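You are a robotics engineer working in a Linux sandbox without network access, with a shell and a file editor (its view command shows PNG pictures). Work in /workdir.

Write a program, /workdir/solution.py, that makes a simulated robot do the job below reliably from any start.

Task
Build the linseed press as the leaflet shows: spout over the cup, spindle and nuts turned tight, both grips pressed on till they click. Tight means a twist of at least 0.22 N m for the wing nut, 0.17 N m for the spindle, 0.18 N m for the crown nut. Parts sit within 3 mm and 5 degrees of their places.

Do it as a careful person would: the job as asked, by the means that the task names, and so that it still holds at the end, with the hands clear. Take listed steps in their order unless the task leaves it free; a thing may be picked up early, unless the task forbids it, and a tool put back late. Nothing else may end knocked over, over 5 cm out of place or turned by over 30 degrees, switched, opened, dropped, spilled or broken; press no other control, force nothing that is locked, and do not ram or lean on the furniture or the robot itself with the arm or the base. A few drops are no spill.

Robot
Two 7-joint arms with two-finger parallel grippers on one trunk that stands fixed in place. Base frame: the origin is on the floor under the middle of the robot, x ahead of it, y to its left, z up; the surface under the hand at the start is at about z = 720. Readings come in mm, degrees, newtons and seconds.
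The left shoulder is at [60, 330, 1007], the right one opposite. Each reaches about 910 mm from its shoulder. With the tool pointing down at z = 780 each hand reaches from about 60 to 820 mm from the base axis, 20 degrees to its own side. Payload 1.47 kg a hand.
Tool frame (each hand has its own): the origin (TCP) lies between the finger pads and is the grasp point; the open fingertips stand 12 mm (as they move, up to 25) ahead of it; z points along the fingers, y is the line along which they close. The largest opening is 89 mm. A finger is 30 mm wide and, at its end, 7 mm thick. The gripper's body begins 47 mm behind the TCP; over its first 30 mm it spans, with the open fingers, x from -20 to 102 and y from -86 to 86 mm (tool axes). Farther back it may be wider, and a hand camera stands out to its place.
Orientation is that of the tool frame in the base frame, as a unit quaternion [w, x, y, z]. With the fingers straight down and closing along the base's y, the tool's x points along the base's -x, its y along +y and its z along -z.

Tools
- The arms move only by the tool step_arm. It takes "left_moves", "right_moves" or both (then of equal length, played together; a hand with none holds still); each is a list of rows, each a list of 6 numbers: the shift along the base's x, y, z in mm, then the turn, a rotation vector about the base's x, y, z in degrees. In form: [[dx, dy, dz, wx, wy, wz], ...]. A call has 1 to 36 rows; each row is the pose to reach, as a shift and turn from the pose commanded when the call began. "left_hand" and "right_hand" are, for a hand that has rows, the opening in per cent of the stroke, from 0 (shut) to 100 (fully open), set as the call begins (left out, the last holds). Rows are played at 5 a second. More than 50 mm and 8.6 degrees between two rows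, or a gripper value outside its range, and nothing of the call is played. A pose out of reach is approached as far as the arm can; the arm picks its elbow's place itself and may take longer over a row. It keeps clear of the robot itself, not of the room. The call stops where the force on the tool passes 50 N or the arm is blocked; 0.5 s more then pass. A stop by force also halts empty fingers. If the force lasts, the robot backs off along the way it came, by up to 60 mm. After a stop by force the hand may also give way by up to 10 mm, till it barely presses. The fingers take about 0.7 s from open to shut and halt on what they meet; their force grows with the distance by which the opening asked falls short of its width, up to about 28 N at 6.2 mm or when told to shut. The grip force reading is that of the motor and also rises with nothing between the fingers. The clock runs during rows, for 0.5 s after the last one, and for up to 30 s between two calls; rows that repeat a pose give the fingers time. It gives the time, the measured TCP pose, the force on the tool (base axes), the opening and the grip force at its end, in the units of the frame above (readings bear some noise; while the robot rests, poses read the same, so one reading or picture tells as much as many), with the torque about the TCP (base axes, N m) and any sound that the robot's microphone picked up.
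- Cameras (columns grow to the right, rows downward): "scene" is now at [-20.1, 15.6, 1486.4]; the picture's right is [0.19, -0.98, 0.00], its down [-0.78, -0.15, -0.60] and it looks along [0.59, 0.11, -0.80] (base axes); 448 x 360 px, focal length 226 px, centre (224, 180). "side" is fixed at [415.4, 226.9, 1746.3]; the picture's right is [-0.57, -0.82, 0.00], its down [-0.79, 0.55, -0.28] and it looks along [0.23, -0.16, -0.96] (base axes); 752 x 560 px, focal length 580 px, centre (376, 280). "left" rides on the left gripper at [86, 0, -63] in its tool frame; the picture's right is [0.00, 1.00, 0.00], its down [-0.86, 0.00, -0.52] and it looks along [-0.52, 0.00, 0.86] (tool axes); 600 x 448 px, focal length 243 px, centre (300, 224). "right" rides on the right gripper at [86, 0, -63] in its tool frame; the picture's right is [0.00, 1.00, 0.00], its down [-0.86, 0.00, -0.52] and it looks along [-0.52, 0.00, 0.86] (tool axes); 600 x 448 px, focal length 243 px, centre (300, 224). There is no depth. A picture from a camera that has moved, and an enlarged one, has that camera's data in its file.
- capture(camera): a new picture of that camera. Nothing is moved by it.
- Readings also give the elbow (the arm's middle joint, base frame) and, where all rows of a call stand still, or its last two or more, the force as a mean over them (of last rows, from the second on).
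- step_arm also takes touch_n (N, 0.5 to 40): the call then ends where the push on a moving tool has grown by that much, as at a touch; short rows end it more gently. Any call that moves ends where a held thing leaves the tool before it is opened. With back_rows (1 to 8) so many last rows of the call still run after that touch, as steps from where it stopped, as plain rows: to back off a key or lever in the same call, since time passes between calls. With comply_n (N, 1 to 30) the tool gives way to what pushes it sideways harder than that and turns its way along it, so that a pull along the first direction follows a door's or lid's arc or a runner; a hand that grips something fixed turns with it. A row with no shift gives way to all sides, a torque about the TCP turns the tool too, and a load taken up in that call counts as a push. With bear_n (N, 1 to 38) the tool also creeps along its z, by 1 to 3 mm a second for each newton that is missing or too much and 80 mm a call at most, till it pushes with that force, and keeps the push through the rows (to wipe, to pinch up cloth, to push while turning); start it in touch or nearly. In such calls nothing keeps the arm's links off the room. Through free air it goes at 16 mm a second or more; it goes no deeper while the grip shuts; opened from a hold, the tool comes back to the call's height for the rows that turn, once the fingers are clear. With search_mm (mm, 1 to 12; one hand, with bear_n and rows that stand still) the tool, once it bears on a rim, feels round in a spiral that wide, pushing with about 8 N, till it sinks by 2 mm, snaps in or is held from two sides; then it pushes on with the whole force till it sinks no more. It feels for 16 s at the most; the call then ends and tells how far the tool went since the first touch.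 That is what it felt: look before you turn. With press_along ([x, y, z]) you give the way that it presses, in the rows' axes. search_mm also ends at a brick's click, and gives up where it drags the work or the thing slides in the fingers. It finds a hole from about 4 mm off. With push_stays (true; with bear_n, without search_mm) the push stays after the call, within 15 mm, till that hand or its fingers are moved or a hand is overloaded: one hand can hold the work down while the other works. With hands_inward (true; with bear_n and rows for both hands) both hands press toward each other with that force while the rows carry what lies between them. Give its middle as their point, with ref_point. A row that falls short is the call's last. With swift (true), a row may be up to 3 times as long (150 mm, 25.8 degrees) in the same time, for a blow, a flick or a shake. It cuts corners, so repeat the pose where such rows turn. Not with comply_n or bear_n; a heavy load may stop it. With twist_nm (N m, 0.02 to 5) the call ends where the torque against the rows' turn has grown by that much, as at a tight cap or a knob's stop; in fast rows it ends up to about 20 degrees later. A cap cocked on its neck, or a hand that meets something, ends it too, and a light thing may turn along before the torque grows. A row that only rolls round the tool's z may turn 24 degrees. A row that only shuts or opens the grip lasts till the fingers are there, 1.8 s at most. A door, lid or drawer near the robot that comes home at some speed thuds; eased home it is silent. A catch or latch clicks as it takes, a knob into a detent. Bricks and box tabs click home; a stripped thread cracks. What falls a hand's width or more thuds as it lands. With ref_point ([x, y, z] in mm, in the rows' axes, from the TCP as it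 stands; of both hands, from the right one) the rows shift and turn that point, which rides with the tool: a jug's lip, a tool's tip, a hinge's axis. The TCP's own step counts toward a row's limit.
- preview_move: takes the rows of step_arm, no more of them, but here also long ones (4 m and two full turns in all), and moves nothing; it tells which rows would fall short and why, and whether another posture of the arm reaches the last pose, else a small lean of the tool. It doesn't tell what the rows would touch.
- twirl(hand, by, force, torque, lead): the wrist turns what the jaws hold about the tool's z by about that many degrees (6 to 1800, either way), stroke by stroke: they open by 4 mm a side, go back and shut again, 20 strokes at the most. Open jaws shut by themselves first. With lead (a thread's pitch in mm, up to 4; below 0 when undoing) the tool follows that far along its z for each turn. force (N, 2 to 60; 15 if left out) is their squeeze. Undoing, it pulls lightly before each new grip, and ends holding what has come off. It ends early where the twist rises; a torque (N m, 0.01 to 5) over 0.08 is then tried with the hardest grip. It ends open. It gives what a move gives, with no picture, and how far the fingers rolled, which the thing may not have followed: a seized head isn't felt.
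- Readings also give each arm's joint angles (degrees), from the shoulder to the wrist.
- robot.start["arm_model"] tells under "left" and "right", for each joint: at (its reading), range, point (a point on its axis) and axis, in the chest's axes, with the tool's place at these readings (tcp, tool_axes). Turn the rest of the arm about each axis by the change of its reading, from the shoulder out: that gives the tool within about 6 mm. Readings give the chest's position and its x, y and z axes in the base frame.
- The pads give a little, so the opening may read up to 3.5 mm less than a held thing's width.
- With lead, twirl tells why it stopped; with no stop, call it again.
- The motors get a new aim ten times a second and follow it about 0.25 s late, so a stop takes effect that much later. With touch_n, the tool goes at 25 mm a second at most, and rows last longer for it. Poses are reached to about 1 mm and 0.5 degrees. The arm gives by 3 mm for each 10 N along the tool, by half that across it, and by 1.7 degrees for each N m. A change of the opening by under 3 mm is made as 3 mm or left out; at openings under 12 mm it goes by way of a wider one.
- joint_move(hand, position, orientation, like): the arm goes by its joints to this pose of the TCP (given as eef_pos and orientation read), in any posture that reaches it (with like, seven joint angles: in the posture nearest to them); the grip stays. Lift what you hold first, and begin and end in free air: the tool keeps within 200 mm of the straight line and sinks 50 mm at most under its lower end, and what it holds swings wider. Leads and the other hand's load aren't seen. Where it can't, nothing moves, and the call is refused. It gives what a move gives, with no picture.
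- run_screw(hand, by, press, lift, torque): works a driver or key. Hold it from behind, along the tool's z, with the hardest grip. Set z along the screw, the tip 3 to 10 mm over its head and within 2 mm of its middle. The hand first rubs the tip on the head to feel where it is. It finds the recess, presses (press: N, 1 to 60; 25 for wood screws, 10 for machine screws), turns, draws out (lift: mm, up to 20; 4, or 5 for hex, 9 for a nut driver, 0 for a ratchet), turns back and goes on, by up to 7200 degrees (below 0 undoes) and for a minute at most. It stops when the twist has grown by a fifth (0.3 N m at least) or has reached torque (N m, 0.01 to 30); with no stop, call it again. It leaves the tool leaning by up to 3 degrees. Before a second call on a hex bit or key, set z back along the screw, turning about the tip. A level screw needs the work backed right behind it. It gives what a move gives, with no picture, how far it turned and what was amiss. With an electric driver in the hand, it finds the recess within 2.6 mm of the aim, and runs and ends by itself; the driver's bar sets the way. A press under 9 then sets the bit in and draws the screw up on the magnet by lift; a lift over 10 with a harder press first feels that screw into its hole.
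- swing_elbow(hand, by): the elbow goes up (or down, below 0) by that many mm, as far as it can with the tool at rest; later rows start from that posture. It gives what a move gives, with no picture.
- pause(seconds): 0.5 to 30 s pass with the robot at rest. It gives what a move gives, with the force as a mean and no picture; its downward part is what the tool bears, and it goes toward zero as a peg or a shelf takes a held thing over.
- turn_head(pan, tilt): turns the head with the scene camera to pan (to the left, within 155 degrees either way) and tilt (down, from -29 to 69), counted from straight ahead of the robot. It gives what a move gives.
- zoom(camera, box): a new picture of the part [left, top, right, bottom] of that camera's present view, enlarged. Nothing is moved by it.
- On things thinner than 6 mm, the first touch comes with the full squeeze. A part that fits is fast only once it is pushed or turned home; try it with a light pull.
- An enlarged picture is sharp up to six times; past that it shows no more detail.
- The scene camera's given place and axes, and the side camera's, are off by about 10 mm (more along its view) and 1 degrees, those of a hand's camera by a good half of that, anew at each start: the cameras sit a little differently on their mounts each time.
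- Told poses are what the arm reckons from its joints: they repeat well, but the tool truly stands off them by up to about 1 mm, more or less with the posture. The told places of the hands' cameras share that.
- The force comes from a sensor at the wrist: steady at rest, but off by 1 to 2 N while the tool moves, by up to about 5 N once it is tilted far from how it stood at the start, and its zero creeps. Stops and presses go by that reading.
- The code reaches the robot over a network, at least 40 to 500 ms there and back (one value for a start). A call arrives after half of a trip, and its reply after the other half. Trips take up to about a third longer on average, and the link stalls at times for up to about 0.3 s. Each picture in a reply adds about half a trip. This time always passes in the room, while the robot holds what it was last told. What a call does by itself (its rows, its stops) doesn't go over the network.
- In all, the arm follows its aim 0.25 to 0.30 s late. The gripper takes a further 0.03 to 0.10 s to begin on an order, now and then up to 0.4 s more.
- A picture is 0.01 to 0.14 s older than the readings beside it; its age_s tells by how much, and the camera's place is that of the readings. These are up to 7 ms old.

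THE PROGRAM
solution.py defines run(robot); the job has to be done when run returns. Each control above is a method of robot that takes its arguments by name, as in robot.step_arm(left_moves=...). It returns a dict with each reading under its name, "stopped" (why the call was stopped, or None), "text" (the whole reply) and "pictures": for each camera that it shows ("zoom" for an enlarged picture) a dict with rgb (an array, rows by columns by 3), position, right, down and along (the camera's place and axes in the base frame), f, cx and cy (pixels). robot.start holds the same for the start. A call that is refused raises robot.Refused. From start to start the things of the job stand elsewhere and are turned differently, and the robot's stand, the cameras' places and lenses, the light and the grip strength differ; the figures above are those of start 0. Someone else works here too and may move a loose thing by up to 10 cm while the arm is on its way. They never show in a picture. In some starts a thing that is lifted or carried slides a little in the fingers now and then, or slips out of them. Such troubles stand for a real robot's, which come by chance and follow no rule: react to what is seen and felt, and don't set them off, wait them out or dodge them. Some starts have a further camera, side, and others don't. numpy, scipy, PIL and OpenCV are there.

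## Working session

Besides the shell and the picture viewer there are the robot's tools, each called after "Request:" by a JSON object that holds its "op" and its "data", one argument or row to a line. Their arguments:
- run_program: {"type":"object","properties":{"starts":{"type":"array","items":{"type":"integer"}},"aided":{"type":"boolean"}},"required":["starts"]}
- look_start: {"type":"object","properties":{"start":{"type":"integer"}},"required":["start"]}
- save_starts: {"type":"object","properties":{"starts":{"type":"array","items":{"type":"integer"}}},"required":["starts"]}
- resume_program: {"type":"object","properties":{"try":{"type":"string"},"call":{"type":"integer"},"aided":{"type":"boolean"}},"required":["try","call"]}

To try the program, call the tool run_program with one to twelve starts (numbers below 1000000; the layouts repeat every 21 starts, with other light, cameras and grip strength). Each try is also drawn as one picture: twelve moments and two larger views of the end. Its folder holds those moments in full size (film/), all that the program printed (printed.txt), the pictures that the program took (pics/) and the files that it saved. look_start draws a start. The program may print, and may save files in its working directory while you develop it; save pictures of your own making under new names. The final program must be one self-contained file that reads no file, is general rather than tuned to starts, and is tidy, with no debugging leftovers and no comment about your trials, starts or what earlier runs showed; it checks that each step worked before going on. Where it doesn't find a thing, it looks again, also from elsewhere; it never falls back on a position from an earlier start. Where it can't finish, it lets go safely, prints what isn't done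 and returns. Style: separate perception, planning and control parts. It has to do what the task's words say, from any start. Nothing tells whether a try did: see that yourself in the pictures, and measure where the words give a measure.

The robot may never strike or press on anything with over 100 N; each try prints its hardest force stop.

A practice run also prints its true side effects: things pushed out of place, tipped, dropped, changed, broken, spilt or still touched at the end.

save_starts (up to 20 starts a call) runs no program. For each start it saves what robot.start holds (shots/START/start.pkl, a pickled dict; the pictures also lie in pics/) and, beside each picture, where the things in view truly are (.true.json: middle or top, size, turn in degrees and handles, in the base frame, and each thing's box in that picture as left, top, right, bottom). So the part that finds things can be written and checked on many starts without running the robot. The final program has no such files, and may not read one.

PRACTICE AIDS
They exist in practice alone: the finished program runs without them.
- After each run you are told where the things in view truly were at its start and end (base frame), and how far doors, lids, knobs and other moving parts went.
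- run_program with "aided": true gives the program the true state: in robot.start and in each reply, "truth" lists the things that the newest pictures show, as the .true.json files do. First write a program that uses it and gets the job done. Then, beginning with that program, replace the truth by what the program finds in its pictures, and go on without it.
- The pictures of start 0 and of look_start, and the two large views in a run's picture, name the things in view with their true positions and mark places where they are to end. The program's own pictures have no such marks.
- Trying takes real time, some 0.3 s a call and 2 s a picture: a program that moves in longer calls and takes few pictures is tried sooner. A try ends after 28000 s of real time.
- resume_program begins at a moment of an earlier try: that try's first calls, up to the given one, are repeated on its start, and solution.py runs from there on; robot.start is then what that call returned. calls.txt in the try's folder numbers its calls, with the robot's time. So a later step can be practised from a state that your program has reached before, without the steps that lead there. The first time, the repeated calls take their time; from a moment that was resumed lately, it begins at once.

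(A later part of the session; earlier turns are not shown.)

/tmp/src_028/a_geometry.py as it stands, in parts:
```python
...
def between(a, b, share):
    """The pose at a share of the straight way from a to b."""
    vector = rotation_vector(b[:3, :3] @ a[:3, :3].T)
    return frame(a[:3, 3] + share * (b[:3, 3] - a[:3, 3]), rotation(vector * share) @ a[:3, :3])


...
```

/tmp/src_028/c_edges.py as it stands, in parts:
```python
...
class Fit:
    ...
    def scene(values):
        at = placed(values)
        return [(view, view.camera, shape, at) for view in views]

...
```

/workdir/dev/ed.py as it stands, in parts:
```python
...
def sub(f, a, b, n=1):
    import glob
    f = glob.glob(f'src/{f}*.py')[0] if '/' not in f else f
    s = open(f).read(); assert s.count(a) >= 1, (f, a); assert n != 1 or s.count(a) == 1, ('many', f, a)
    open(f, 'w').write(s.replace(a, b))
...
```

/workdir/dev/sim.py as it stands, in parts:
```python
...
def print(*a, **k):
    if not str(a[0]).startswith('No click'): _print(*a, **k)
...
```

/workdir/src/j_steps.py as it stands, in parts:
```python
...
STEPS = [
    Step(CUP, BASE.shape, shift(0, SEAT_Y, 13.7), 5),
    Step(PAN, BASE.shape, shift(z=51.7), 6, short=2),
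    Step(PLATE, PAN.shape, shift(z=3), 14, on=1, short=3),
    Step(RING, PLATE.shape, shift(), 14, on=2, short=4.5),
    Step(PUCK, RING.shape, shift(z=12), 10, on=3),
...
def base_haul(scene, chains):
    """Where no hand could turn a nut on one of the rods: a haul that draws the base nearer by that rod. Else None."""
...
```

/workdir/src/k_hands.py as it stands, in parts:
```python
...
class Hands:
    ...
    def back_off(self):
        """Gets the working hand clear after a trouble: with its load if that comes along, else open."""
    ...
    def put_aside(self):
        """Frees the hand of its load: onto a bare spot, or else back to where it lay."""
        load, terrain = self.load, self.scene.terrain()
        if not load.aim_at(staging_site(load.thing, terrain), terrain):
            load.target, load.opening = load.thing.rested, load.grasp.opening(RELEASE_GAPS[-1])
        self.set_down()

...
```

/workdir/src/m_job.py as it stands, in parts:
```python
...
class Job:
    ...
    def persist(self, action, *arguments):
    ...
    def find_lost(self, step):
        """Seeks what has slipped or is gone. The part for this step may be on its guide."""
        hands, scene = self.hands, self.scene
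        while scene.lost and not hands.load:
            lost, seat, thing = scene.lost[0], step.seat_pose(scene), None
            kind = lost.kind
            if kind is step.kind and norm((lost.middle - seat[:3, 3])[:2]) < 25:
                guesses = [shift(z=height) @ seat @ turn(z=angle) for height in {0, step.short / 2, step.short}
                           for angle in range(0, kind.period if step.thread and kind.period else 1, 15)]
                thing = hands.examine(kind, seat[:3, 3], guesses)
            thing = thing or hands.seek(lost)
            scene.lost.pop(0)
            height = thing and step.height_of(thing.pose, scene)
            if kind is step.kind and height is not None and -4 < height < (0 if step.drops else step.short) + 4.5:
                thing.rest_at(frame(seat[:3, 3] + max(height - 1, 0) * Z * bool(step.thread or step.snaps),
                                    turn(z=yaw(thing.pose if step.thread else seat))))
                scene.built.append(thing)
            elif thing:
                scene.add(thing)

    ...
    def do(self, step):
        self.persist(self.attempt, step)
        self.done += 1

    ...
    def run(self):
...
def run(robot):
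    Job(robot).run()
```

```bash
cd /workdir && cat src/i_scene.py src/j_steps.py
```

```text
# =============================================================================
# Perception: what is known of the table, kept up to date
# =============================================================================

BENCH_LOW, BENCH_HIGH = np.array([200.0, -620.0]), np.array([1020.0, 620.0])


class Scene:
    """The base with the parts built onto it, the things that lie about, and the unknown rest.

    lost lists the parts that have to be sought.
    """

    def __init__(self):
        self.base = None
        self.built = []
        self.loose = []
        self.lost = []
        self.unknown = np.full(np.round((MAP_HIGH - MAP_LOW) / COARSE).astype(int), TABLE, np.float32)

    @property
    def things(self):
        return [self.base] * bool(self.base) + self.built + self.loose

    def terrain(self, *without):
        """The heights of all things; a lost part counts both where it last was and where it last rested."""
        ghosts = [apply(pose, thing.kind.shape.surface) for thing in self.lost for pose in (thing.pose, thing.rested)]
        return Terrain(self.unknown, ghosts + [thing.points for thing in self.things if thing not in without])

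    def blockers(self, *without):
        return [(thing.kind.shape, thing.pose) for thing in self.things if thing not in without]

    def missing(self):
        """How many things of each kind are not accounted for."""
        counts = {kind: kind.count - sum(thing.kind is kind for thing in self.things) for kind in KINDS}
        return {kind: count for kind, count in counts.items() if count > 0}

    def add(self, thing):
        """Notes a loose thing, in the place of the unknown lump that it may have been."""
        self.loose.append(thing)
        points = thing.points
        ground = np.zeros(self.unknown.shape, np.uint8)
        ground[Terrain.cells(points, COARSE)] = 1
        self.unknown[(cv2.dilate(ground, np.ones((7, 7))) > 0) & (self.unknown < points[:, 2].max() + 40)] = TABLE

    def lose(self, thing):
        for things in (self.loose, self.built):
            if thing in things:
                things.remove(thing)
        self.lost.append(thing)

    def move_base(self, pose):
        before = self.base.pose
        self.base.rest_at(pose)
        for thing in self.built:
            thing.rest_at(self.base.pose @ inverse(before) @ thing.pose)

    def is_cluttered(self, spot):
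        return self.unknown[Terrain.cells(spot, COARSE)] > TABLE

    def score_in(self, views, thing):
        """How well the best of the views bears a thing out, or None if none of them has it in sight."""
        scores = []
        for view in views:
            if view.shows(apply(thing.pose, thing.kind.shape.corners)).all():
                piece = view.around(thing.points[::20], 25)
                piece.blockers = view.blockers[:1] + self.blockers(thing)
                if piece.hidden(thing.points[::40]).mean() < 0.4:
                    scores.append(refine([piece], thing.kind.shape, thing.pose, (2, 2, 1, 0, 0, 0)).score)
        return max(scores, default=None)

    def take_stock(self, views, except_for=None):
        """Forgets the things that are gone from their places, and adds the missing ones that the views show."""
        self.loose = [thing for thing in self.loose if (self.score_in(views, thing) or 1) > 0.42]
        wanted = {kind: count for kind, count in self.missing().items() if kind is not except_for}
        candidates = []
        for view in views:
            view.blockers[1:] = self.blockers()
            candidates += sight(view, colours(view), list(wanted), BENCH_LOW, BENCH_HIGH)
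        for thing in choose(candidates, wanted, self.things):
            if thing.kind is BASE:
                self.base = thing
            else:
                self.add(thing)
            if thing.kind is RACK:
                pillars = [Thing(PILLAR, thing.pose @ shift(x, 0, RACK_TOP)) for x in (-RACK_PEG_X, RACK_PEG_X)]
                pillars.sort(key=lambda pillar: -(self.score_in(views, pillar) or 0))
                self.loose += pillars[:self.missing().get(PILLAR, 0)]

    def hints(self, views, kind, near):
        """The spots at which the views show something like a part of this kind, likeliest first."""
        found = []
        for view in views:
            view.blockers[1:] = self.blockers()
            found += [(4 * (0.75 - thing.score), np.append(thing.middle[:2], TABLE))
                      for thing in sight(view, colours(view), [kind], BENCH_LOW, BENCH_HIGH, tumbled=True) if thing.score > 0.4]
            found += [(cost, spot) for cost, spot in strays(view, kind, self.things)
                      if np.all(np.clip(spot[:2], BENCH_LOW, BENCH_HIGH) == spot[:2])]
        spots = []
        for _, spot in sorted(found, key=lambda entry: entry[0] + 2 * self.is_cluttered(entry[1]) + norm((entry[1] - near)[:2]) / 250):
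            if all(norm(spot - other) > 20 for other in spots):
                spots.append(spot)
        return spots

    def look_at(self, eye, thing):
        """A close look for a loose thing about where it was. Tells whether it is there."""
        kind, tipped = thing.kind, 10 < lean(thing.pose) < 170
        view = eye.close_up(thing.points[::20], 16, self.blockers(thing))
        turns = (0, -10, 10) if kind.period or tipped else (0,)
        fit = follow(view, kind.shape, thing.pose, 12, on_table_slack(kind, thing.pose), turns)
        if tipped or kind is PILLAR:
            fit = refine([view], kind.shape, fit.pose, (2, 2, 1.5, 4, 4, 4 * bool(kind.period)), fit.pose)
        there = fit.score * colour_share(view, kind, fit.pose) ** 0.5 > (0.42 if thing.studied or kind.soft else 0.56)
        if there:
            thing.rest_at(fit.pose)
        return there

    def look_at_press(self, eye, blockers):
        """Follows the base if it is in sight and has shifted a little. False if it is not where it was."""
        points = self.base.points[::200]
        if eye.share_in_view(points) < 0.6:
            return True
        view = eye.close_up(points, 15, self.blockers(self.base) + blockers)
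        fit = refine([view], BASE.shape, self.base.pose, (3, 3, 0.7, 0, 0, 1.5))
        if fit.score < 0.6:
            fit = follow(view, BASE.shape, self.base.pose, 20, (3, 3, 0.7, 0, 0, 2), range(-9, 10, 3))
        if fit.points > 150 and fit.sure:
            self.move_base(fit.pose)
        return fit.points <= 150 or fit.sure


# =============================================================================
# Planning: the leaflet
# =============================================================================

HOVER = 20.0  # mm between a part and its guide while the hand looks at both
ROD = Shape(Lathe([(0, 120), (3.9, 120, 0), (3.9, 180), (3, ROD_TOP), (0, ROD_TOP)]))
RODS = Shape(*[solid for x in (-ROD_X, ROD_X) for solid in ROD.placed(shift(x))])
DRIVE = Shape(Lathe([(0, 78), (2.9, 78), (2.9, 91.5), (0, 91.5)], drawn=False), SPINDLE_WITH_DRIVE.solids[1])

# travel: from where the thread first bears to the seat. enough: the twist that the task asks for.
# aim: the twist to go for. stroke and opening: how the fingers get round the part for a new grip.
Thread = collections.namedtuple("Thread", "pitch travel enough aim stroke opening")
WING_NUT_THREAD = Thread(1.25, 7.8, 0.22, 0.42, 180, 50)
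SPINDLE_THREAD = Thread(1.75, 10, 0.17, 0.33, 280, 40)
CROWN_THREAD = Thread(1.0, 6.3, 0.18, 0.33, 280, 40)


class Step:
    """One part to fit.

    guide is the shape that leads it in; that stands at place in the frame of the part of step `on`,
    or of the base. seat is the part's pose in the guide's frame; the two first meet `entry` over it.
    The hand brings the part down to `short` over its seat; from there it drops, or is screwed or pressed.
    turned is a shape that shows how the guide has been left turned by the screwing before.
    """

    def __init__(self, kind, guide, seat, entry, on=None, place=np.eye(4), short=0.0, thread=None, snaps=False, turned=None):
        self.kind, self.guide, self.seat, self.entry, self.on, self.place = kind, guide, seat, entry, on, place
        self.short, self.thread, self.snaps, self.turned = thread.travel if thread else short, thread, snaps, turned
        self.drops = bool(short) and not snaps
        self.period = 0 if thread else kind.period

    def carrier(self, scene):
        return scene.base if self.on is None else scene.built[self.on]

    def guide_pose(self, scene):
        return self.carrier(scene).pose @ self.place

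    def seat_pose(self, scene):
        return self.guide_pose(scene) @ self.seat

    def site(self, scene):
        return Site(alike(self.period, self.seat_pose(scene)), self.entry + HOVER - self.short, RELEASE_GAPS,
                    steepest=61.0, short=self.short)

    def height_of(self, pose, scene):
        """How far over its seat a part with this pose is on its guide, or None if it is not on it."""
        seat, middle = self.seat_pose(scene), self.kind.shape.middle
        offset = apply(pose, middle) - apply(frame(seat[:3, 3], pose if self.kind.period else seat), middle)
        tilt = min(lean(pose), 180 - lean(pose)) if self.kind.two_ended else lean(pose)
        askew = self.period and abs(wrap(yaw(pose) - yaw(seat), self.period)) > 5
        return None if norm(offset[:2]) > 3.5 or tilt > 7 or askew else offset[2]


ROD_PLACES = [shift(x) for x in (-ROD_X, ROD_X)]
STEPS = [
    Step(CUP, BASE.shape, shift(0, SEAT_Y, 13.7), 5),
    Step(PAN, BASE.shape, shift(z=51.7), 6, short=2),
    Step(PLATE, PAN.shape, shift(z=3), 14, on=1, short=3),
    Step(RING, PLATE.shape, shift(), 14, on=2, short=4.5),
    Step(PUCK, RING.shape, shift(z=12), 10, on=3),
    Step(RING, RING.shape, shift(z=17.9), 18, on=3),
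    Step(RING, RING.shape, shift(z=17.9), 4, on=5),
    Step(PISTON, RING.shape, shift(z=0.2), 22, on=6),
    *[Step(PILLAR, ROD, shift(z=13.7), ROD_TOP - 13.7, place=place) for place in ROD_PLACES],
    Step(CROSSHEAD, RODS, shift(z=138.7), ROD_TOP - 138.7),
    *[Step(WASHER, ROD, shift(z=156.3), ROD_TOP - 156.3, place=place) for place in ROD_PLACES],
    *[Step(WING_NUT, ROD, shift(z=162.6), ROD_TOP - 162.6, place=place, thread=WING_NUT_THREAD) for place in ROD_PLACES],
    Step(SPINDLE, CROSSHEAD.shape, shift(z=-10.5), 34, on=10, thread=SPINDLE_THREAD),
    Step(BAR, SPINDLE_WITH_DRIVE, shift(z=67.2), 24.3, on=15, turned=DRIVE),
    Step(CROWN, SPINDLE_WITH_DRIVE, shift(z=79.1), 12.4, on=15, thread=CROWN_THREAD),
    Step(GRIP, BAR.shape, shift(-PIN_X, 0, 11), PIN_TOP - 11, on=16, short=2.5, snaps=True, turned=BAR.shape),
    Step(GRIP, BAR.shape, shift(PIN_X, 0, 11), PIN_TOP - 11, on=16, short=2.5, snaps=True),
]


def hemmed_in(scene, chains, kinds):
    """The loose parts of these kinds that no hand could take in their turn, with the press grown in the way."""
    later, found = copy.copy(scene), []
    later.built, later.loose = list(scene.built), [thing for thing in scene.loose if thing.kind is RACK]
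    for step in STEPS[len(scene.built):]:
        last_of_its_kind = all(other.kind is not step.kind for other in STEPS[len(later.built) + 1:])
        for thing in scene.loose if last_of_its_kind and step.kind in kinds else ():
            if thing.kind is step.kind and norm((thing.middle - scene.base.middle)[:2]) < 240:
                terrain = later.terrain()
                if not plan_transfer(thing.kind, picking_site(thing, terrain), staging_site(thing, terrain), terrain, chains, 45):
                    found.append(thing)
        later.built.append(Thing(step.kind, step.seat_pose(later)))
        if step.kind is BAR:
            later.lost = [Thing(BAR, later.built[-1].pose @ turn(z=angle)) for angle in (45, 90, 135)]
    return found


def base_haul(scene, chains):
    """Where no hand could turn a nut on one of the rods: a haul that draws the base nearer by that rod. Else None."""
    base = scene.base
    rod = max((apply(base.pose @ place, (0, 0, 0)) for place in ROD_PLACES),
              key=lambda rod: min(norm((rod - chain.shoulder)[:2]) for chain in chains.values()))
    side = min(chains, key=lambda side: norm((rod - chains[side].shoulder)[:2]))
    inward, lengths = -heading(bearing(rod - chains[side].shoulder)), np.arange(0, 60, 2)
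    uprights = np.vstack([fingertips_at(rod + length * inward + (ROD_TOP + HOVER) * Z, 20, (bearing(inward),)) for length in lengths])
    within = np.isfinite(chains[side].solve(uprights)[1])
    if within[0]:
        return None
    way = min(lengths[np.argmax(within) or -1] + 12, 50) * inward
    points = base.points
    terrain = Terrain(scene.unknown, [points[np.linalg.norm((points - rod)[:, :2], axis=1) > 6], *(thing.points for thing in scene.loose)])
    poses = fingertips_at(rod + 135 * Z, 8, bearing(inward) + np.arange(-30, 31, 15), (20, 30, 40))
    poses[:, :3, 3] += 8 * unit(poses[:, :3, 2] * (1, 1, 0))
    found = best_reach(poses, 0, 30, terrain, {side: chains[side]}, ((0, 0, 40), way))
    return found and Haul(side, poses[found[1]], 30, way)
```

```bash
cd /workdir && cat dev/ed.py && python3 - <<'EOF'
exec(open('dev/ed.py').read())
between('m_', '    def run(self):', 'def run(robot):', '''    def run(self):
        try:
            if not self.scene.base:
                self.persist(self.prepare)
            if not self.done:
                self.persist(self.draw_base_near)
            for step in STEPS[self.done:]:
                self.do(step)
            print("The press is built.")
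        except Trouble as trouble:
            print(f"Stopped because {trouble}. Not fitted:", ", ".join(step.kind.name for step in STEPS[self.done:]))
            with contextlib.suppress(Trouble):
                self.hands.back_off()
        try:
            self.persist(self.clear_off)
        except Trouble as trouble:
            print(f"The hands could not be taken away because {trouble}.")


''')
EOF
sed -n 1,30p src/a_geometry.py; tail -30 src/m_job.py; tail -12 dev/run.py
```

```text
import os
os.chdir('/workdir')
def sub(f, a, b, n=1):
    import glob
    f = glob.glob(f'src/{f}*.py')[0] if '/' not in f else f
    s = open(f).read(); assert s.count(a) >= 1, (f, a); assert n != 1 or s.count(a) == 1, ('many', f, a)
    open(f, 'w').write(s.replace(a, b))
def between(f, a, b, new):
    import glob
    f = glob.glob(f'src/{f}*.py')[0] if '/' not in f else f
    s = open(f).read(); i = s.index(a); j = s.index(b, i + 1) if b else len(s)
    open(f, 'w').write(s[:i] + new + s[j:])
import collections
import copy
import functools
import itertools
import re

import cv2
import numpy as np
from scipy.spatial.transform import Rotation

# =============================================================================
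# Geometry: poses are 4x4 matrices, lengths are mm and angles are degrees
# =============================================================================

X, Y, Z = np.eye(3)


def norm(v):
    return float(np.linalg.norm(v))


def unit(v):
    v = np.asarray(v, float)
    return v / np.maximum(np.linalg.norm(v, axis=-1, keepdims=True), 1e-12)


def wrap(angle, period=360.0):
    return (angle + period / 2) % period - period / 2


    def clear_off(self):
        """Lets go safely of anything held and takes both hands away."""
        hands = self.hands
        if hands.load:
            hands.put_aside()
        hands.park(hands.arm)
        for arm in hands.arms.values():
            hands.park(arm)

    def run(self):
        try:
            if not self.scene.base:
                self.persist(self.prepare)
            if not self.done:
                self.persist(self.draw_base_near)
            for step in STEPS[self.done:]:
                self.do(step)
            print("The press is built.")
        except Trouble as trouble:
            print(f"Stopped because {trouble}. Not fitted:", ", ".join(step.kind.name for step in STEPS[self.done:]))
            with contextlib.suppress(Trouble):
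                self.hands.back_off()
        try:
            self.persist(self.clear_off)
        except Trouble as trouble:
            print(f"The hands could not be taken away because {trouble}.")


def run(robot):
    Job(robot).run()
            for s, a in h.arms.items(): a.aim = ck['aims'][s] if 'aims' in ck else a.pose
            if ck.get('load'):
                n, p, ih, gp, gw, tg, op, tr = ck['load']
                h.load = Load(h.arm, Thing(KIND[n], p), Transfer(0, h.arm.side, Grasp(gp, gw), p, 0, tg, op), ih); h.load.tries = tr
            if CFG.get('back'): h.back_off()
        if CFG.get('script'): exec(open('/workdir/dev/' + CFG['script']).read(), dict(globals(), job=job, hands=h, scene=job.scene, robot=spy))
        else: job.run()
    except Enough: pass
    except Exception:
        LOG(traceback.format_exc()); print(traceback.format_exc()[-150:])
    checkpoint(job)
    print('done', job.done, 'calls', CALLS[0], 'cpu %.0f' % time.process_time(), 'wall %.0f' % (time.time() - T0), TROUBLES)
```

```bash
cd /workdir && python3 - <<'EOF'
exec(open('dev/ed.py').read())
sub('a_', 'import collections\n', 'import collections\nimport contextlib\n')
sub('m_', '''        hands, scene = self.hands, self.scene
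        plan = base_haul(scene, hands.chains)
''', '''        hands, scene = self.hands, self.scene
        if hands.load:
            hands.put_aside()
        self.find_lost(STEPS[0])
        plan = base_haul(scene, hands.chains)
''')
EOF
./mk '{"troubles":14}'
```

```text
(no output)
```

Request:
{"op": "run_program", "data": {
  "starts": [0,1,2,3,5,6,7,8,9,10,11,12],
  "aided": true
}}

```text
start 0: the program ran to its end; ended at 1355 s after 888 calls; force stops 0; side effects: none; picture: runs/029_start0/film.png
truly, at the start (base frame, mm): press base middle [603.0, 36.0, 811.0], turned -90.0 degrees; catch cup middle [485.0, 421.0, 736.0], turned 159.0 degrees; drip pan middle [717.0, 446.0, 729.0], turned 99.0 degrees; drain plate middle [526.0, 345.0, 726.0], turned 82.0 degrees; cage ring middle [651.0, 297.0, 731.0], turned -98.0 degrees; cage ring middle [774.0, 86.0, 731.0], turned -46.0 degrees; cage ring middle [765.0, 173.0, 731.0], turned -89.0 degrees; linseed puck middle [771.0, 0.0, 732.0], turned -164.0 degrees; press piston middle [819.0, -68.0, 738.0], turned 173.0 degrees; crosshead middle [665.0, -177.0, 732.0], turned -90.0 degrees; pillar middle [727.0, -110.0, 794.0], turned -90.0 degrees; thick washer middle [463.0, -198.0, 723.0], turned 54.0 degrees; pillar middle [727.0, -230.0, 794.0], turned -90.0 degrees; thick washer middle [485.0, -59.0, 723.0], turned 74.0 degrees; turning bar middle [377.0, 82.0, 734.0], turned 39.0 degrees; wing nut middle [422.0, -39.0, 730.0], turned 55.0 degrees
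truly, at the end (base frame, mm): press base middle [603.0, 36.0, 811.0], turned -90.0 degrees; catch cup middle [550.0, 36.0, 751.0], turned 128.0 degrees; drip pan middle [616.0, 36.0, 781.0], turned -90.0 degrees; drain plate middle [628.0, 36.0, 782.0], turned 68.0 degrees; cage ring middle [630.0, 37.0, 823.0], turned -159.0 degrees; cage ring middle [629.0, 37.0, 805.0], turned -31.0 degrees; cage ring middle [629.0, 36.0, 787.0], turned -103.0 degrees; linseed puck middle [629.0, 36.0, 800.0], turned -134.0 degrees; press piston middle [630.0, 37.0, 830.0], turned -172.0 degrees; crosshead middle [628.0, 37.0, 872.0], turned -90.0 degrees; pillar middle [629.0, 104.0, 797.0], turned -54.0 degrees; thick washer middle [628.0, -31.0, 881.0], turned 127.0 degrees; pillar middle [628.0, -32.0, 797.0], turned -75.0 degrees; thick washer middle [629.0, 104.0, 881.0], turned 108.0 degrees; turning bar middle [628.0, 37.0, 930.0], turned 21.0 degrees; wing nut middle [628.0, -32.0, 894.0], turned 7.0 degrees
The press is built.
done 20 calls 884 cpu 79 wall 2139 ['81:pan has slid in', '141:ring slipped out of', '244:ring is not where', '717:crown nut slipped out']

start 1: the program ran to its end; ended at 1317 s after 853 calls; force stops 0; side effects: none; picture: runs/029_start1/film.png
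truly, at the start (base frame, mm): press base middle [537.0, 45.0, 811.0], turned -90.0 degrees; catch cup middle [362.0, 160.0, 736.0], turned 12.0 degrees; drip pan middle [708.0, 242.0, 729.0], turned -80.0 degrees; drain plate middle [320.0, 56.0, 726.0], turned 164.0 degrees; cage ring middle [298.0, 271.0, 731.0], turned -78.0 degrees; cage ring middle [535.0, 227.0, 731.0], turned 134.0 degrees; cage ring middle [468.0, 320.0, 731.0], turned -9.0 degrees; linseed puck middle [774.0, -48.0, 732.0], turned -65.0 degrees; press piston middle [755.0, -270.0, 738.0], turned 156.0 degrees; crosshead middle [678.0, 50.0, 732.0], turned 102.0 degrees; pillar middle [685.0, -83.0, 794.0], turned -92.0 degrees; thick washer middle [516.0, -193.0, 723.0], turned -180.0 degrees; pillar middle [681.0, -203.0, 794.0], turned -92.0 degrees; thick washer middle [363.0, -100.0, 723.0], turned 84.0 degrees; turning bar middle [588.0, -163.0, 734.0], turned 75.0 degrees; wing nut middle [371.0, -248.0, 730.0], turned -30.0 degrees
truly, at the end (base frame, mm): press base middle [537.0, 45.0, 811.0], turned -90.0 degrees; catch cup middle [483.0, 45.0, 751.0], turned 27.0 degrees; drip pan middle [551.0, 45.0, 781.0], turned -90.0 degrees; drain plate middle [563.0, 46.0, 782.0], turned 132.0 degrees; cage ring middle [564.0, 46.0, 823.0], turned -114.0 degrees; cage ring middle [564.0, 45.0, 805.0], turned 98.0 degrees; cage ring middle [563.0, 46.0, 787.0], turned -52.0 degrees; linseed puck middle [564.0, 47.0, 799.0], turned -155.0 degrees; press piston middle [564.0, 45.0, 829.0], turned -171.0 degrees; crosshead middle [563.0, 45.0, 872.0], turned 90.0 degrees; pillar middle [562.0, -23.0, 797.0], turned -106.0 degrees; thick washer middle [562.0, 112.0, 881.0], turned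 -133.0 degrees; pillar middle [562.0, 113.0, 797.0], turned -59.0 degrees; thick washer middle [562.0, -23.0, 881.0], turned 74.0 degrees; turning bar middle [563.0, 45.0, 930.0], turned 78.0 degrees; wing nut middle [562.0, 113.0, 894.0], turned -51.0 degrees
The press is built.
done 20 calls 850 cpu 63 wall 2083 ['210:piston slipped out of', '455:wing nut slipped out', '571:spindle slipped out of']

start 2: the program ran to its end; ended at 1808 s after 1145 calls; force stops 0; side effects: lp seed broken; picture: runs/029_start2/film.png
truly, at the start (base frame, mm): press base middle [620.0, 23.0, 811.0], turned -88.0 degrees; catch cup middle [397.0, -22.0, 736.0], turned 139.0 degrees; drip pan middle [575.0, 204.0, 729.0], turned -125.0 degrees; drain plate middle [509.0, 385.0, 726.0], turned 171.0 degrees; cage ring middle [724.0, 203.0, 731.0], turned 148.0 degrees; cage ring middle [618.0, 345.0, 731.0], turned 165.0 degrees; cage ring middle [440.0, 156.0, 731.0], turned 53.0 degrees; linseed puck middle [771.0, 0.0, 732.0], turned 88.0 degrees; press piston middle [532.0, -167.0, 738.0], turned -97.0 degrees; crosshead middle [616.0, -233.0, 732.0], turned -95.0 degrees; pillar middle [709.0, -139.0, 794.0], turned -89.0 degrees; thick washer middle [519.0, -260.0, 723.0], turned -101.0 degrees; pillar middle [711.0, -259.0, 794.0], turned -89.0 degrees; thick washer middle [427.0, -154.0, 723.0], turned -87.0 degrees; turning bar middle [867.0, -228.0, 734.0], turned -160.0 degrees; wing nut middle [306.0, -128.0, 730.0], turned -34.0 degrees
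truly, at the end (base frame, mm): press base middle [620.0, 23.0, 811.0], turned -88.0 degrees; catch cup middle [566.0, 21.0, 751.0], turned 111.0 degrees; drip pan middle [633.0, 23.0, 781.0], turned -88.0 degrees; drain plate middle [645.0, 23.0, 782.0], turned 128.0 degrees; cage ring middle [646.0, 23.0, 805.0], turned 120.0 degrees; cage ring middle [646.0, 23.0, 787.0], turned 119.0 degrees; cage ring middle [647.0, 23.0, 823.0], turned 41.0 degrees; linseed puck middle [646.0, 22.0, 800.0], turned 135.0 degrees; press piston middle [647.0, 22.0, 830.0], turned -82.0 degrees; crosshead middle [645.0, 24.0, 872.0], turned -88.0 degrees; pillar middle [643.0, 91.0, 797.0], turned -72.0 degrees; thick washer middle [647.0, -45.0, 881.0], turned -88.0 degrees; pillar middle [647.0, -45.0, 797.0], turned -43.0 degrees; thick washer middle [643.0, 91.0, 881.0], turned -56.0 degrees; turning bar middle [645.0, 24.0, 930.0], turned -112.0 degrees; wing nut middle [642.0, 92.0, 894.0], turned -49.0 degrees
Stopped because the grip does not go into its place. Not fitted: grip
done 19 calls 1144 cpu 106 wall 2742 ['142:puck is not properly', '170:puck has slid in', '888:grip does not sit', '935:grip does not sit', '982:grip does not sit', '1029:grip does not sit', '1055:place for grip is', '1087:grip does not sit', '1113:place for grip is', '1123:grip does not go', '1134:grip does not go']

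start 3: the program ran to its end; ended at 1704 s after 831 calls; force stops 0; side effects: none; picture: runs/029_start3/film.png
truly, at the start (base frame, mm): press base middle [601.0, -105.0, 811.0], turned -91.0 degrees; catch cup middle [565.0, 248.0, 736.0], turned -87.0 degrees; drip pan middle [750.0, 67.0, 729.0], turned -71.0 degrees; drain plate middle [507.0, 155.0, 726.0], turned 6.0 degrees; cage ring middle [414.0, 138.0, 731.0], turned -124.0 degrees; cage ring middle [762.0, -37.0, 731.0], turned -95.0 degrees; cage ring middle [668.0, 189.0, 731.0], turned -43.0 degrees; linseed puck middle [789.0, -156.0, 732.0], turned -167.0 degrees; press piston middle [438.0, -42.0, 738.0], turned -46.0 degrees; crosshead middle [649.0, -322.0, 732.0], turned -88.0 degrees; pillar middle [734.0, -272.0, 794.0], turned -94.0 degrees; thick washer middle [370.0, -429.0, 723.0], turned -92.0 degrees; pillar middle [727.0, -392.0, 794.0], turned -94.0 degrees; thick washer middle [519.0, -239.0, 723.0], turned 6.0 degrees; turning bar middle [533.0, -323.0, 734.0], turned -168.0 degrees; wing nut middle [419.0, -129.0, 730.0], turned -98.0 degrees
truly, at the end (base frame, mm): press base middle [601.0, -105.0, 811.0], turned -91.0 degrees; catch cup middle [547.0, -105.0, 751.0], turned -88.0 degrees; drip pan middle [615.0, -106.0, 781.0], turned -91.0 degrees; drain plate middle [627.0, -107.0, 782.0], turned 8.0 degrees; cage ring middle [627.0, -107.0, 787.0], turned -172.0 degrees; cage ring middle [627.0, -106.0, 823.0], turned 168.0 degrees; cage ring middle [627.0, -106.0, 805.0], turned -96.0 degrees; linseed puck middle [628.0, -106.0, 800.0], turned 146.0 degrees; press piston middle [627.0, -106.0, 830.0], turned -62.0 degrees; crosshead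 middle [626.0, -105.0, 872.0], turned -91.0 degrees; pillar middle [625.0, -173.0, 797.0], turned -60.0 degrees; thick washer middle [626.0, -38.0, 881.0], turned -60.0 degrees; pillar middle [626.0, -37.0, 797.0], turned -61.0 degrees; thick washer middle [626.0, -173.0, 881.0], turned 15.0 degrees; turning bar middle [626.0, -105.0, 930.0], turned -110.0 degrees; wing nut middle [627.0, -38.0, 894.0], turned -172.0 degrees
The press is built.
done 20 calls 827 cpu 59 wall 2772 ['650:place for bar is']

start 5: the program ran to its end; ended at 1584 s after 858 calls; force stops 0; side effects: none; picture: runs/029_start5/film.png
truly, at the start (base frame, mm): press base middle [569.0, 43.0, 811.0], turned -91.0 degrees; catch cup middle [450.0, 272.0, 736.0], turned -147.0 degrees; drip pan middle [741.0, 189.0, 729.0], turned 174.0 degrees; drain plate middle [700.0, 390.0, 726.0], turned -176.0 degrees; cage ring middle [326.0, 230.0, 731.0], turned 92.0 degrees; cage ring middle [614.0, 244.0, 731.0], turned 67.0 degrees; cage ring middle [665.0, 467.0, 731.0], turned 167.0 degrees; linseed puck middle [517.0, 191.0, 732.0], turned 81.0 degrees; press piston middle [379.0, -215.0, 738.0], turned 125.0 degrees; crosshead middle [594.0, -212.0, 732.0], turned -50.0 degrees; pillar middle [710.0, -129.0, 794.0], turned -82.0 degrees; thick washer middle [648.0, -107.0, 723.0], turned 63.0 degrees; pillar middle [727.0, -247.0, 794.0], turned -82.0 degrees; thick washer middle [447.0, -99.0, 723.0], turned 20.0 degrees; turning bar middle [451.0, 26.0, 734.0], turned 90.0 degrees; wing nut middle [459.0, -199.0, 730.0], turned 141.0 degrees
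truly, at the end (base frame, mm): press base middle [569.0, 43.0, 811.0], turned -91.0 degrees; catch cup middle [515.0, 44.0, 751.0], turned -149.0 degrees; drip pan middle [581.0, 43.0, 781.0], turned -91.0 degrees; drain plate middle [593.0, 43.0, 782.0], turned 137.0 degrees; cage ring middle [594.0, 44.0, 787.0], turned 74.0 degrees; cage ring middle [596.0, 43.0, 823.0], turned 36.0 degrees; cage ring middle [595.0, 43.0, 805.0], turned 105.0 degrees; linseed puck middle [594.0, 44.0, 800.0], turned 78.0 degrees; press piston middle [596.0, 43.0, 830.0], turned 157.0 degrees; crosshead middle [594.0, 42.0, 872.0], turned 89.0 degrees; pillar middle [595.0, 110.0, 797.0], turned -47.0 degrees; thick washer middle [592.0, -25.0, 881.0], turned 74.0 degrees; pillar middle [592.0, -26.0, 797.0], turned -60.0 degrees; thick washer middle [596.0, 111.0, 881.0], turned 27.0 degrees; turning bar middle [594.0, 43.0, 930.0], turned 161.0 degrees; wing nut middle [595.0, 111.0, 894.0], turned 144.0 degrees
The press is built.
done 20 calls 853 cpu 59 wall 2526 ['251:pillar slipped out of', '563:spindle does not go', '574:spindle does not go']

start 6: the program ran to its end; ended at 1890 s after 875 calls; force stops 1, the hardest at 50 N; side effects: none; picture: runs/029_start6/film.png
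truly, at the start (base frame, mm): press base middle [600.0, -39.0, 811.0], turned -93.0 degrees; catch cup middle [568.0, 198.0, 736.0], turned 138.0 degrees; drip pan middle [757.0, 150.0, 729.0], turned 30.0 degrees; drain plate middle [492.0, 274.0, 726.0], turned 106.0 degrees; cage ring middle [411.0, 326.0, 731.0], turned -64.0 degrees; cage ring middle [684.0, 305.0, 731.0], turned -79.0 degrees; cage ring middle [786.0, -26.0, 731.0], turned 25.0 degrees; linseed puck middle [713.0, -193.0, 732.0], turned 2.0 degrees; press piston middle [502.0, -328.0, 738.0], turned -14.0 degrees; crosshead middle [916.0, -244.0, 732.0], turned 112.0 degrees; pillar middle [648.0, -193.0, 794.0], turned -91.0 degrees; thick washer middle [565.0, -374.0, 723.0], turned -154.0 degrees; pillar middle [645.0, -313.0, 794.0], turned -91.0 degrees; thick washer middle [477.0, -58.0, 723.0], turned 97.0 degrees; turning bar middle [579.0, -262.0, 734.0], turned -84.0 degrees; wing nut middle [364.0, -40.0, 730.0], turned -142.0 degrees
truly, at the end (base frame, mm): press base middle [600.0, -39.0, 811.0], turned -94.0 degrees; catch cup middle [546.0, -36.0, 751.0], turned 135.0 degrees; drip pan middle [614.0, -39.0, 781.0], turned -93.0 degrees; drain plate middle [626.0, -40.0, 782.0], turned 87.0 degrees; cage ring middle [627.0, -40.0, 805.0], turned -145.0 degrees; cage ring middle [627.0, -40.0, 787.0], turned -124.0 degrees; cage ring middle [627.0, -40.0, 823.0], turned 5.0 degrees; linseed puck middle [627.0, -40.0, 800.0], turned 15.0 degrees; press piston middle [627.0, -39.0, 830.0], turned 16.0 degrees; crosshead middle [453.0, 58.0, 736.0], turned -135.0 degrees; pillar middle [629.0, 28.0, 797.0], turned -59.0 degrees; thick washer middle [565.0, -374.0, 723.0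], turned -154.0 degrees; pillar middle [620.0, -108.0, 797.0], turned -84.0 degrees; thick washer middle [477.0, -58.0, 723.0], turned 97.0 degrees; turning bar middle [579.0, -262.0, 734.0], turned -84.0 degrees; wing nut middle [364.0, -40.0, 730.0], turned -142.0 degrees
Stopped because there is no way to take the crosshead. Not fitted: crosshead, washer, washer, wing nut, wing nut, spindle, bar, crown nut, grip, grip
done 10 calls 875 cpu 1077 wall 2709 ['76:pan slipped out of', '135:ring slipped out of', '357:crosshead does not go', '368:crosshead does not go', '380:crosshead does not go', '384:crosshead slipped out of', '552:there is no way', '668:there is no way', '760:there is no way', '852:there is no way', '872:there is no way']

start 7: the program ran to its end; ended at 1700 s after 1054 calls; force stops 0; side effects: none; picture: runs/029_start7/film.png
truly, at the start (base frame, mm): press base middle [575.0, 43.0, 811.0], turned -88.0 degrees; catch cup middle [405.0, -20.0, 736.0], turned 126.0 degrees; drip pan middle [778.0, 198.0, 729.0], turned 21.0 degrees; drain plate middle [564.0, 205.0, 726.0], turned -153.0 degrees; cage ring middle [523.0, 313.0, 731.0], turned -63.0 degrees; cage ring middle [409.0, 405.0, 731.0], turned 179.0 degrees; cage ring middle [640.0, 278.0, 731.0], turned 99.0 degrees; linseed puck middle [750.0, 23.0, 732.0], turned -18.0 degrees; press piston middle [505.0, -182.0, 738.0], turned 74.0 degrees; crosshead middle [371.0, -272.0, 732.0], turned 103.0 degrees; pillar middle [747.0, -68.0, 794.0], turned -99.0 degrees; thick washer middle [433.0, 66.0, 723.0], turned 179.0 degrees; pillar middle [727.0, -187.0, 794.0], turned -100.0 degrees; thick washer middle [474.0, -108.0, 723.0], turned -27.0 degrees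; turning bar middle [597.0, -208.0, 734.0], turned 95.0 degrees; wing nut middle [724.0, -258.0, 730.0], turned 44.0 degrees
truly, at the end (base frame, mm): press base middle [575.0, 43.0, 811.0], turned -88.0 degrees; catch cup middle [521.0, 41.0, 751.0], turned 158.0 degrees; drip pan middle [587.0, 44.0, 781.0], turned -88.0 degrees; drain plate middle [599.0, 44.0, 782.0], turned -152.0 degrees; cage ring middle [600.0, 43.0, 787.0], turned -75.0 degrees; cage ring middle [600.0, 43.0, 805.0], turned 115.0 degrees; cage ring middle [601.0, 42.0, 823.0], turned 56.0 degrees; linseed puck middle [599.0, 44.0, 800.0], turned 12.0 degrees; press piston middle [601.0, 42.0, 830.0], turned 93.0 degrees; crosshead middle [600.0, 44.0, 872.0], turned 92.0 degrees; pillar middle [598.0, 112.0, 797.0], turned -88.0 degrees; thick washer middle [602.0, -24.0, 881.0], turned 166.0 degrees; pillar middle [602.0, -24.0, 797.0], turned -59.0 degrees; thick washer middle [598.0, 112.0, 881.0], turned -11.0 degrees; turning bar middle [599.0, 43.0, 930.0], turned 48.0 degrees; wing nut middle [602.0, -24.0, 894.0], turned 11.0 degrees
The press is built.
done 20 calls 1053 cpu 98 wall 2699 ['74:pan is not properly', '244:piston does not sit', '260:piston slipped out of', '324:crosshead slipped out of', '415:wing nut slipped out', '635:spindle is not where', '956:grip does not sit', '1008:grip does not sit']

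start 8: the program ran to its end; ended at 1513 s after 806 calls; force stops 0; side effects: none; picture: runs/029_start8/film.png
truly, at the start (base frame, mm): press base middle [545.0, 106.0, 811.0], turned -89.0 degrees; catch cup middle [683.0, 338.0, 736.0], turned 6.0 degrees; drip pan middle [720.0, 233.0, 729.0], turned 105.0 degrees; drain plate middle [311.0, 102.0, 726.0], turned 12.0 degrees; cage ring middle [697.0, 96.0, 731.0], turned -9.0 degrees; cage ring middle [450.0, 305.0, 731.0], turned 102.0 degrees; cage ring middle [575.0, 337.0, 731.0], turned 102.0 degrees; linseed puck middle [533.0, 432.0, 732.0], turned 25.0 degrees; press piston middle [731.0, 2.0, 738.0], turned 97.0 degrees; crosshead middle [749.0, -175.0, 732.0], turned 88.0 degrees; pillar middle [677.0, -110.0, 794.0], turned -90.0 degrees; thick washer middle [354.0, -209.0, 723.0], turned -84.0 degrees; pillar middle [677.0, -230.0, 794.0], turned -90.0 degrees; thick washer middle [324.0, -90.0, 723.0], turned 164.0 degrees; turning bar middle [547.0, -144.0, 734.0], turned -85.0 degrees; wing nut middle [607.0, -78.0, 730.0], turned 113.0 degrees
truly, at the end (base frame, mm): press base middle [545.0, 107.0, 811.0], turned -89.0 degrees; catch cup middle [492.0, 106.0, 751.0], turned -8.0 degrees; drip pan middle [558.0, 106.0, 781.0], turned -90.0 degrees; drain plate middle [570.0, 106.0, 782.0], turned 1.0 degrees; cage ring middle [571.0, 104.0, 823.0], turned 154.0 degrees; cage ring middle [571.0, 104.0, 805.0], turned 93.0 degrees; cage ring middle [571.0, 105.0, 787.0], turned 92.0 degrees; linseed puck middle [571.0, 105.0, 800.0], turned -26.0 degrees; press piston middle [571.0, 104.0, 830.0], turned 141.0 degrees; crosshead middle [766.0, -178.0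, 736.0], turned 83.0 degrees; pillar middle [568.0, 175.0, 797.0], turned -48.0 degrees; thick washer middle [354.0, -209.0, 723.0], turned -84.0 degrees; pillar middle [572.0, 39.0, 797.0], turned -72.0 degrees; thick washer middle [324.0, -90.0, 723.0], turned 164.0 degrees; turning bar middle [547.0, -144.0, 734.0], turned -85.0 degrees; wing nut middle [607.0, -78.0, 730.0], turned 113.0 degrees
done 10 calls 806 cpu 299 wall 1719 ['77:pan slipped out of', '90:pan is not where', '227:ring does not sit', '262:ring does not sit', '297:ring does not sit', '332:ring does not sit', '367:ring does not sit', '384:ring slipped out of', '424:ring does not sit', '450:place for ring is', '470:ring does not sit', '503:ring does not sit', '614:crosshead slipped out of', '714:there is no way', '806:there is no way']

start 9: the program ran to its end; ended at 244 s after 167 calls; force stops 0; side effects: none; picture: runs/029_start9/film.png
truly, at the start (base frame, mm): press base middle [587.0, 45.0, 811.0], turned -90.0 degrees; catch cup middle [585.0, 199.0, 736.0], turned -116.0 degrees; drip pan middle [755.0, 230.0, 729.0], turned -41.0 degrees; drain plate middle [517.0, 275.0, 726.0], turned -5.0 degrees; cage ring middle [661.0, 412.0, 731.0], turned 70.0 degrees; cage ring middle [378.0, 370.0, 731.0], turned 55.0 degrees; cage ring middle [762.0, 408.0, 731.0], turned -123.0 degrees; linseed puck middle [617.0, 293.0, 732.0], turned -39.0 degrees; press piston middle [720.0, 27.0, 738.0], turned -134.0 degrees; crosshead middle [651.0, -191.0, 732.0], turned -81.0 degrees; pillar middle [733.0, -137.0, 794.0], turned -81.0 degrees; thick washer middle [747.0, -75.0, 723.0], turned -157.0 degrees; pillar middle [751.0, -255.0, 794.0], turned -81.0 degrees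; thick washer middle [354.0, -317.0, 723.0], turned 148.0 degrees; turning bar middle [783.0, 41.0, 734.0], turned -90.0 degrees; wing nut middle [464.0, -125.0, 730.0], turned -105.0 degrees
truly, at the end (base frame, mm): press base middle [587.0, 45.0, 811.0], turned -90.0 degrees; catch cup middle [533.0, 45.0, 751.0], turned -116.0 degrees; drip pan middle [600.0, 45.0, 781.0], turned -90.0 degrees; drain plate middle [612.0, 44.0, 782.0], turned -21.0 degrees; cage ring middle [661.0, 412.0, 731.0], turned 70.0 degrees; cage ring middle [378.0, 370.0, 731.0], turned 55.0 degrees; cage ring middle [762.0, 408.0, 731.0], turned -123.0 degrees; linseed puck middle [617.0, 293.0, 732.0], turned -39.0 degrees; press piston middle [720.0, 27.0, 738.0], turned -134.0 degrees; crosshead middle [651.0, -191.0, 732.0], turned -81.0 degrees; pillar middle [733.0, -137.0, 794.0], turned -81.0 degrees; thick washer middle [747.0, -75.0, 723.0], turned -157.0 degrees; pillar middle [751.0, -255.0, 794.0], turned -81.0 degrees; thick washer middle [354.0, -317.0, 723.0], turned 148.0 degrees; turning bar middle [783.0, 41.0, 734.0], turned -90.0 degrees; wing nut middle [464.0, -125.0, 730.0], turned -105.0 degrees
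Stopped because there is no way to take the plate. Not fitted: plate, ring, puck, ring, ring, piston, pillar, pillar, crosshead, washer, washer, wing nut, wing nut, spindle, bar, crown nut, grip, grip
done 2 calls 167 cpu 49 wall 319 ['92:plate is not properly', '142:plate does not sit', '150:there is no way', '152:there is no way', '154:there is no way', '156:there is no way', '158:there is no way', '160:there is no way', '162:there is no way']

start 10: the program ran to its end; ended at 1701 s after 1000 calls; force stops 0; side effects: none; picture: runs/029_start10/film.png
truly, at the start (base frame, mm): press base middle [585.0, -62.0, 811.0], turned -89.0 degrees; catch cup middle [353.0, 242.0, 736.0], turned 78.0 degrees; drip pan middle [723.0, 231.0, 729.0], turned 129.0 degrees; drain plate middle [484.0, 380.0, 726.0], turned 161.0 degrees; cage ring middle [798.0, -20.0, 731.0], turned 95.0 degrees; cage ring middle [788.0, 80.0, 731.0], turned 18.0 degrees; cage ring middle [381.0, 48.0, 731.0], turned -113.0 degrees; linseed puck middle [534.0, 198.0, 732.0], turned 101.0 degrees; press piston middle [720.0, -83.0, 738.0], turned 5.0 degrees; crosshead middle [557.0, -259.0, 732.0], turned -112.0 degrees; pillar middle [749.0, -217.0, 794.0], turned -93.0 degrees; thick washer middle [640.0, -334.0, 723.0], turned -150.0 degrees; pillar middle [743.0, -336.0, 794.0], turned -93.0 degrees; thick washer middle [649.0, -233.0, 723.0], turned -79.0 degrees; turning bar middle [373.0, -142.0, 734.0], turned -65.0 degrees; wing nut middle [816.0, -206.0, 730.0], turned 123.0 degrees
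truly, at the end (base frame, mm): press base middle [585.0, -62.0, 811.0], turned -90.0 degrees; catch cup middle [531.0, -62.0, 751.0], turned 34.0 degrees; drip pan middle [599.0, -62.0, 781.0], turned -90.0 degrees; drain plate middle [611.0, -62.0, 782.0], turned 116.0 degrees; cage ring middle [612.0, -60.0, 823.0], turned 139.0 degrees; cage ring middle [612.0, -60.0, 805.0], turned 63.0 degrees; cage ring middle [612.0, -61.0, 787.0], turned -116.0 degrees; linseed puck middle [612.0, -61.0, 800.0], turned 76.0 degrees; press piston middle [613.0, -60.0, 830.0], turned 20.0 degrees; crosshead middle [611.0, -62.0, 872.0], turned -90.0 degrees; pillar middle [611.0, -130.0, 797.0], turned -88.0 degrees; thick washer middle [610.0, 7.0, 881.0], turned -120.0 degrees; pillar middle [609.0, 6.0, 797.0], turned -59.0 degrees; thick washer middle [611.0, -130.0, 881.0], turned -74.0 degrees; turning bar middle [610.0, -62.0, 930.0], turned 176.0 degrees; wing nut middle [611.0, -130.0, 894.0], turned 75.0 degrees
The press is built.
done 20 calls 998 cpu 174 wall 2502 ['626:there is no way', '779:bar is not where']

start 11: the program ran to its end; ended at 4193 s after 1554 calls; force stops 0; side effects: none; picture: runs/029_start11/film.png
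truly, at the start (base frame, mm): press base middle [580.0, -19.0, 811.0], turned 170.0 degrees; catch cup middle [756.0, 158.0, 736.0], turned 18.0 degrees; drip pan middle [896.0, -154.0, 729.0], turned -86.0 degrees; drain plate middle [382.0, 105.0, 726.0], turned 96.0 degrees; cage ring middle [615.0, 331.0, 731.0], turned -94.0 degrees; cage ring middle [754.0, -88.0, 731.0], turned 153.0 degrees; cage ring middle [701.0, 247.0, 731.0], turned 86.0 degrees; linseed puck middle [530.0, 197.0, 732.0], turned -173.0 degrees; press piston middle [418.0, -250.0, 738.0], turned 67.0 degrees; crosshead middle [652.0, -217.0, 732.0], turned -84.0 degrees; pillar middle [738.0, -231.0, 794.0], turned -96.0 degrees; thick washer middle [629.0, -378.0, 723.0], turned -36.0 degrees; pillar middle [727.0, -350.0, 794.0], turned -96.0 degrees; thick washer middle [511.0, -217.0, 723.0], turned 21.0 degrees; turning bar middle [343.0, -364.0, 734.0], turned 107.0 degrees; wing nut middle [916.0, -259.0, 730.0], turned 133.0 degrees
truly, at the end (base frame, mm): press base middle [580.0, -19.0, 811.0], turned 170.0 degrees; catch cup middle [589.0, 34.0, 751.0], turned 88.0 degrees; drip pan middle [896.0, -154.0, 729.0], turned -86.0 degrees; drain plate middle [382.0, 105.0, 726.0], turned 96.0 degrees; cage ring middle [615.0, 331.0, 731.0], turned -94.0 degrees; cage ring middle [754.0, -88.0, 731.0], turned 153.0 degrees; cage ring middle [701.0, 247.0, 731.0], turned 86.0 degrees; linseed puck middle [530.0, 197.0, 732.0], turned -173.0 degrees; press piston middle [418.0, -250.0, 738.0], turned 67.0 degrees; crosshead middle [652.0, -217.0, 732.0], turned -84.0 degrees; pillar middle [738.0, -231.0, 794.0], turned -96.0 degrees; thick washer middle [629.0, -378.0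, 723.0], turned -36.0 degrees; pillar middle [727.0, -350.0, 794.0], turned -96.0 degrees; thick washer middle [511.0, -217.0, 723.0], turned 21.0 degrees; turning bar middle [343.0, -364.0, 734.0], turned 107.0 degrees; wing nut middle [916.0, -259.0, 730.0], turned 133.0 degrees
Stopped because there is no way to take the pan. Not fitted: pan, plate, ring, puck, ring, ring, piston, pillar, pillar, crosshead, washer, washer, wing nut, wing nut, spindle, bar, crown nut, grip, grip
done 1 calls 1554 cpu 6130 wall 8579 ['50:cup is not where', '255:there is no way', '417:there is no way', '579:there is no way', '741:there is no way', '903:there is no way', '1065:there is no way', '1227:there is no way', '1389:there is no way', '1551:there is no way']

start 12: the program ran to its end; ended at 1352 s after 734 calls; force stops 0; side effects: none; picture: runs/029_start12/film.png
truly, at the start (base frame, mm): press base middle [704.0, -153.0, 811.0], turned -175.0 degrees; catch cup middle [462.0, 69.0, 736.0], turned -151.0 degrees; drip pan middle [722.0, 60.0, 729.0], turned -143.0 degrees; drain plate middle [360.0, 151.0, 726.0], turned -49.0 degrees; cage ring middle [365.0, -86.0, 731.0], turned 73.0 degrees; cage ring middle [756.0, 249.0, 731.0], turned 57.0 degrees; cage ring middle [479.0, -97.0, 731.0], turned -88.0 degrees; linseed puck middle [527.0, -1.0, 732.0], turned 80.0 degrees; press piston middle [371.0, -280.0, 738.0], turned -65.0 degrees; crosshead middle [653.0, -404.0, 732.0], turned -90.0 degrees; pillar middle [720.0, -336.0, 794.0], turned -91.0 degrees; thick washer middle [449.0, -436.0, 723.0], turned -84.0 degrees; pillar middle [719.0, -456.0, 794.0], turned -91.0 degrees; thick washer middle [479.0, -173.0, 723.0], turned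 -165.0 degrees; turning bar middle [570.0, -398.0, 734.0], turned 88.0 degrees; wing nut middle [507.0, -311.0, 730.0], turned -166.0 degrees
truly, at the end (base frame, mm): press base middle [703.0, -159.0, 811.0], turned -179.0 degrees; catch cup middle [703.0, -106.0, 751.0], turned -120.0 degrees; drip pan middle [596.0, 285.0, 729.0], turned -120.0 degrees; drain plate middle [360.0, 151.0, 726.0], turned -49.0 degrees; cage ring middle [365.0, -86.0, 731.0], turned 73.0 degrees; cage ring middle [756.0, 249.0, 731.0], turned 57.0 degrees; cage ring middle [479.0, -97.0, 731.0], turned -88.0 degrees; linseed puck middle [527.0, -1.0, 732.0], turned 80.0 degrees; press piston middle [371.0, -280.0, 738.0], turned -65.0 degrees; crosshead middle [653.0, -404.0, 732.0], turned -90.0 degrees; pillar middle [720.0, -336.0, 794.0], turned -91.0 degrees; thick washer middle [449.0, -436.0, 723.0], turned -84.0 degrees; pillar middle [719.0, -456.0, 794.0], turned -91.0 degrees; thick washer middle [479.0, -173.0, 723.0], turned -165.0 degrees; turning bar middle [570.0, -398.0, 734.0], turned 88.0 degrees; wing nut middle [507.0, -311.0, 730.0], turned -166.0 degrees
Stopped because there is no way to take the pan. Not fitted: pan, plate, ring, puck, ring, ring, piston, pillar, pillar, crosshead, washer, washer, wing nut, wing nut, spindle, bar, crown nut, grip, grip
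done 1 calls 734 cpu 127 wall 1128 ['154:there is no way', '226:there is no way', '298:there is no way', '370:there is no way', '442:there is no way', '514:there is no way', '586:there is no way', '658:there is no way', '730:there is no way']
```

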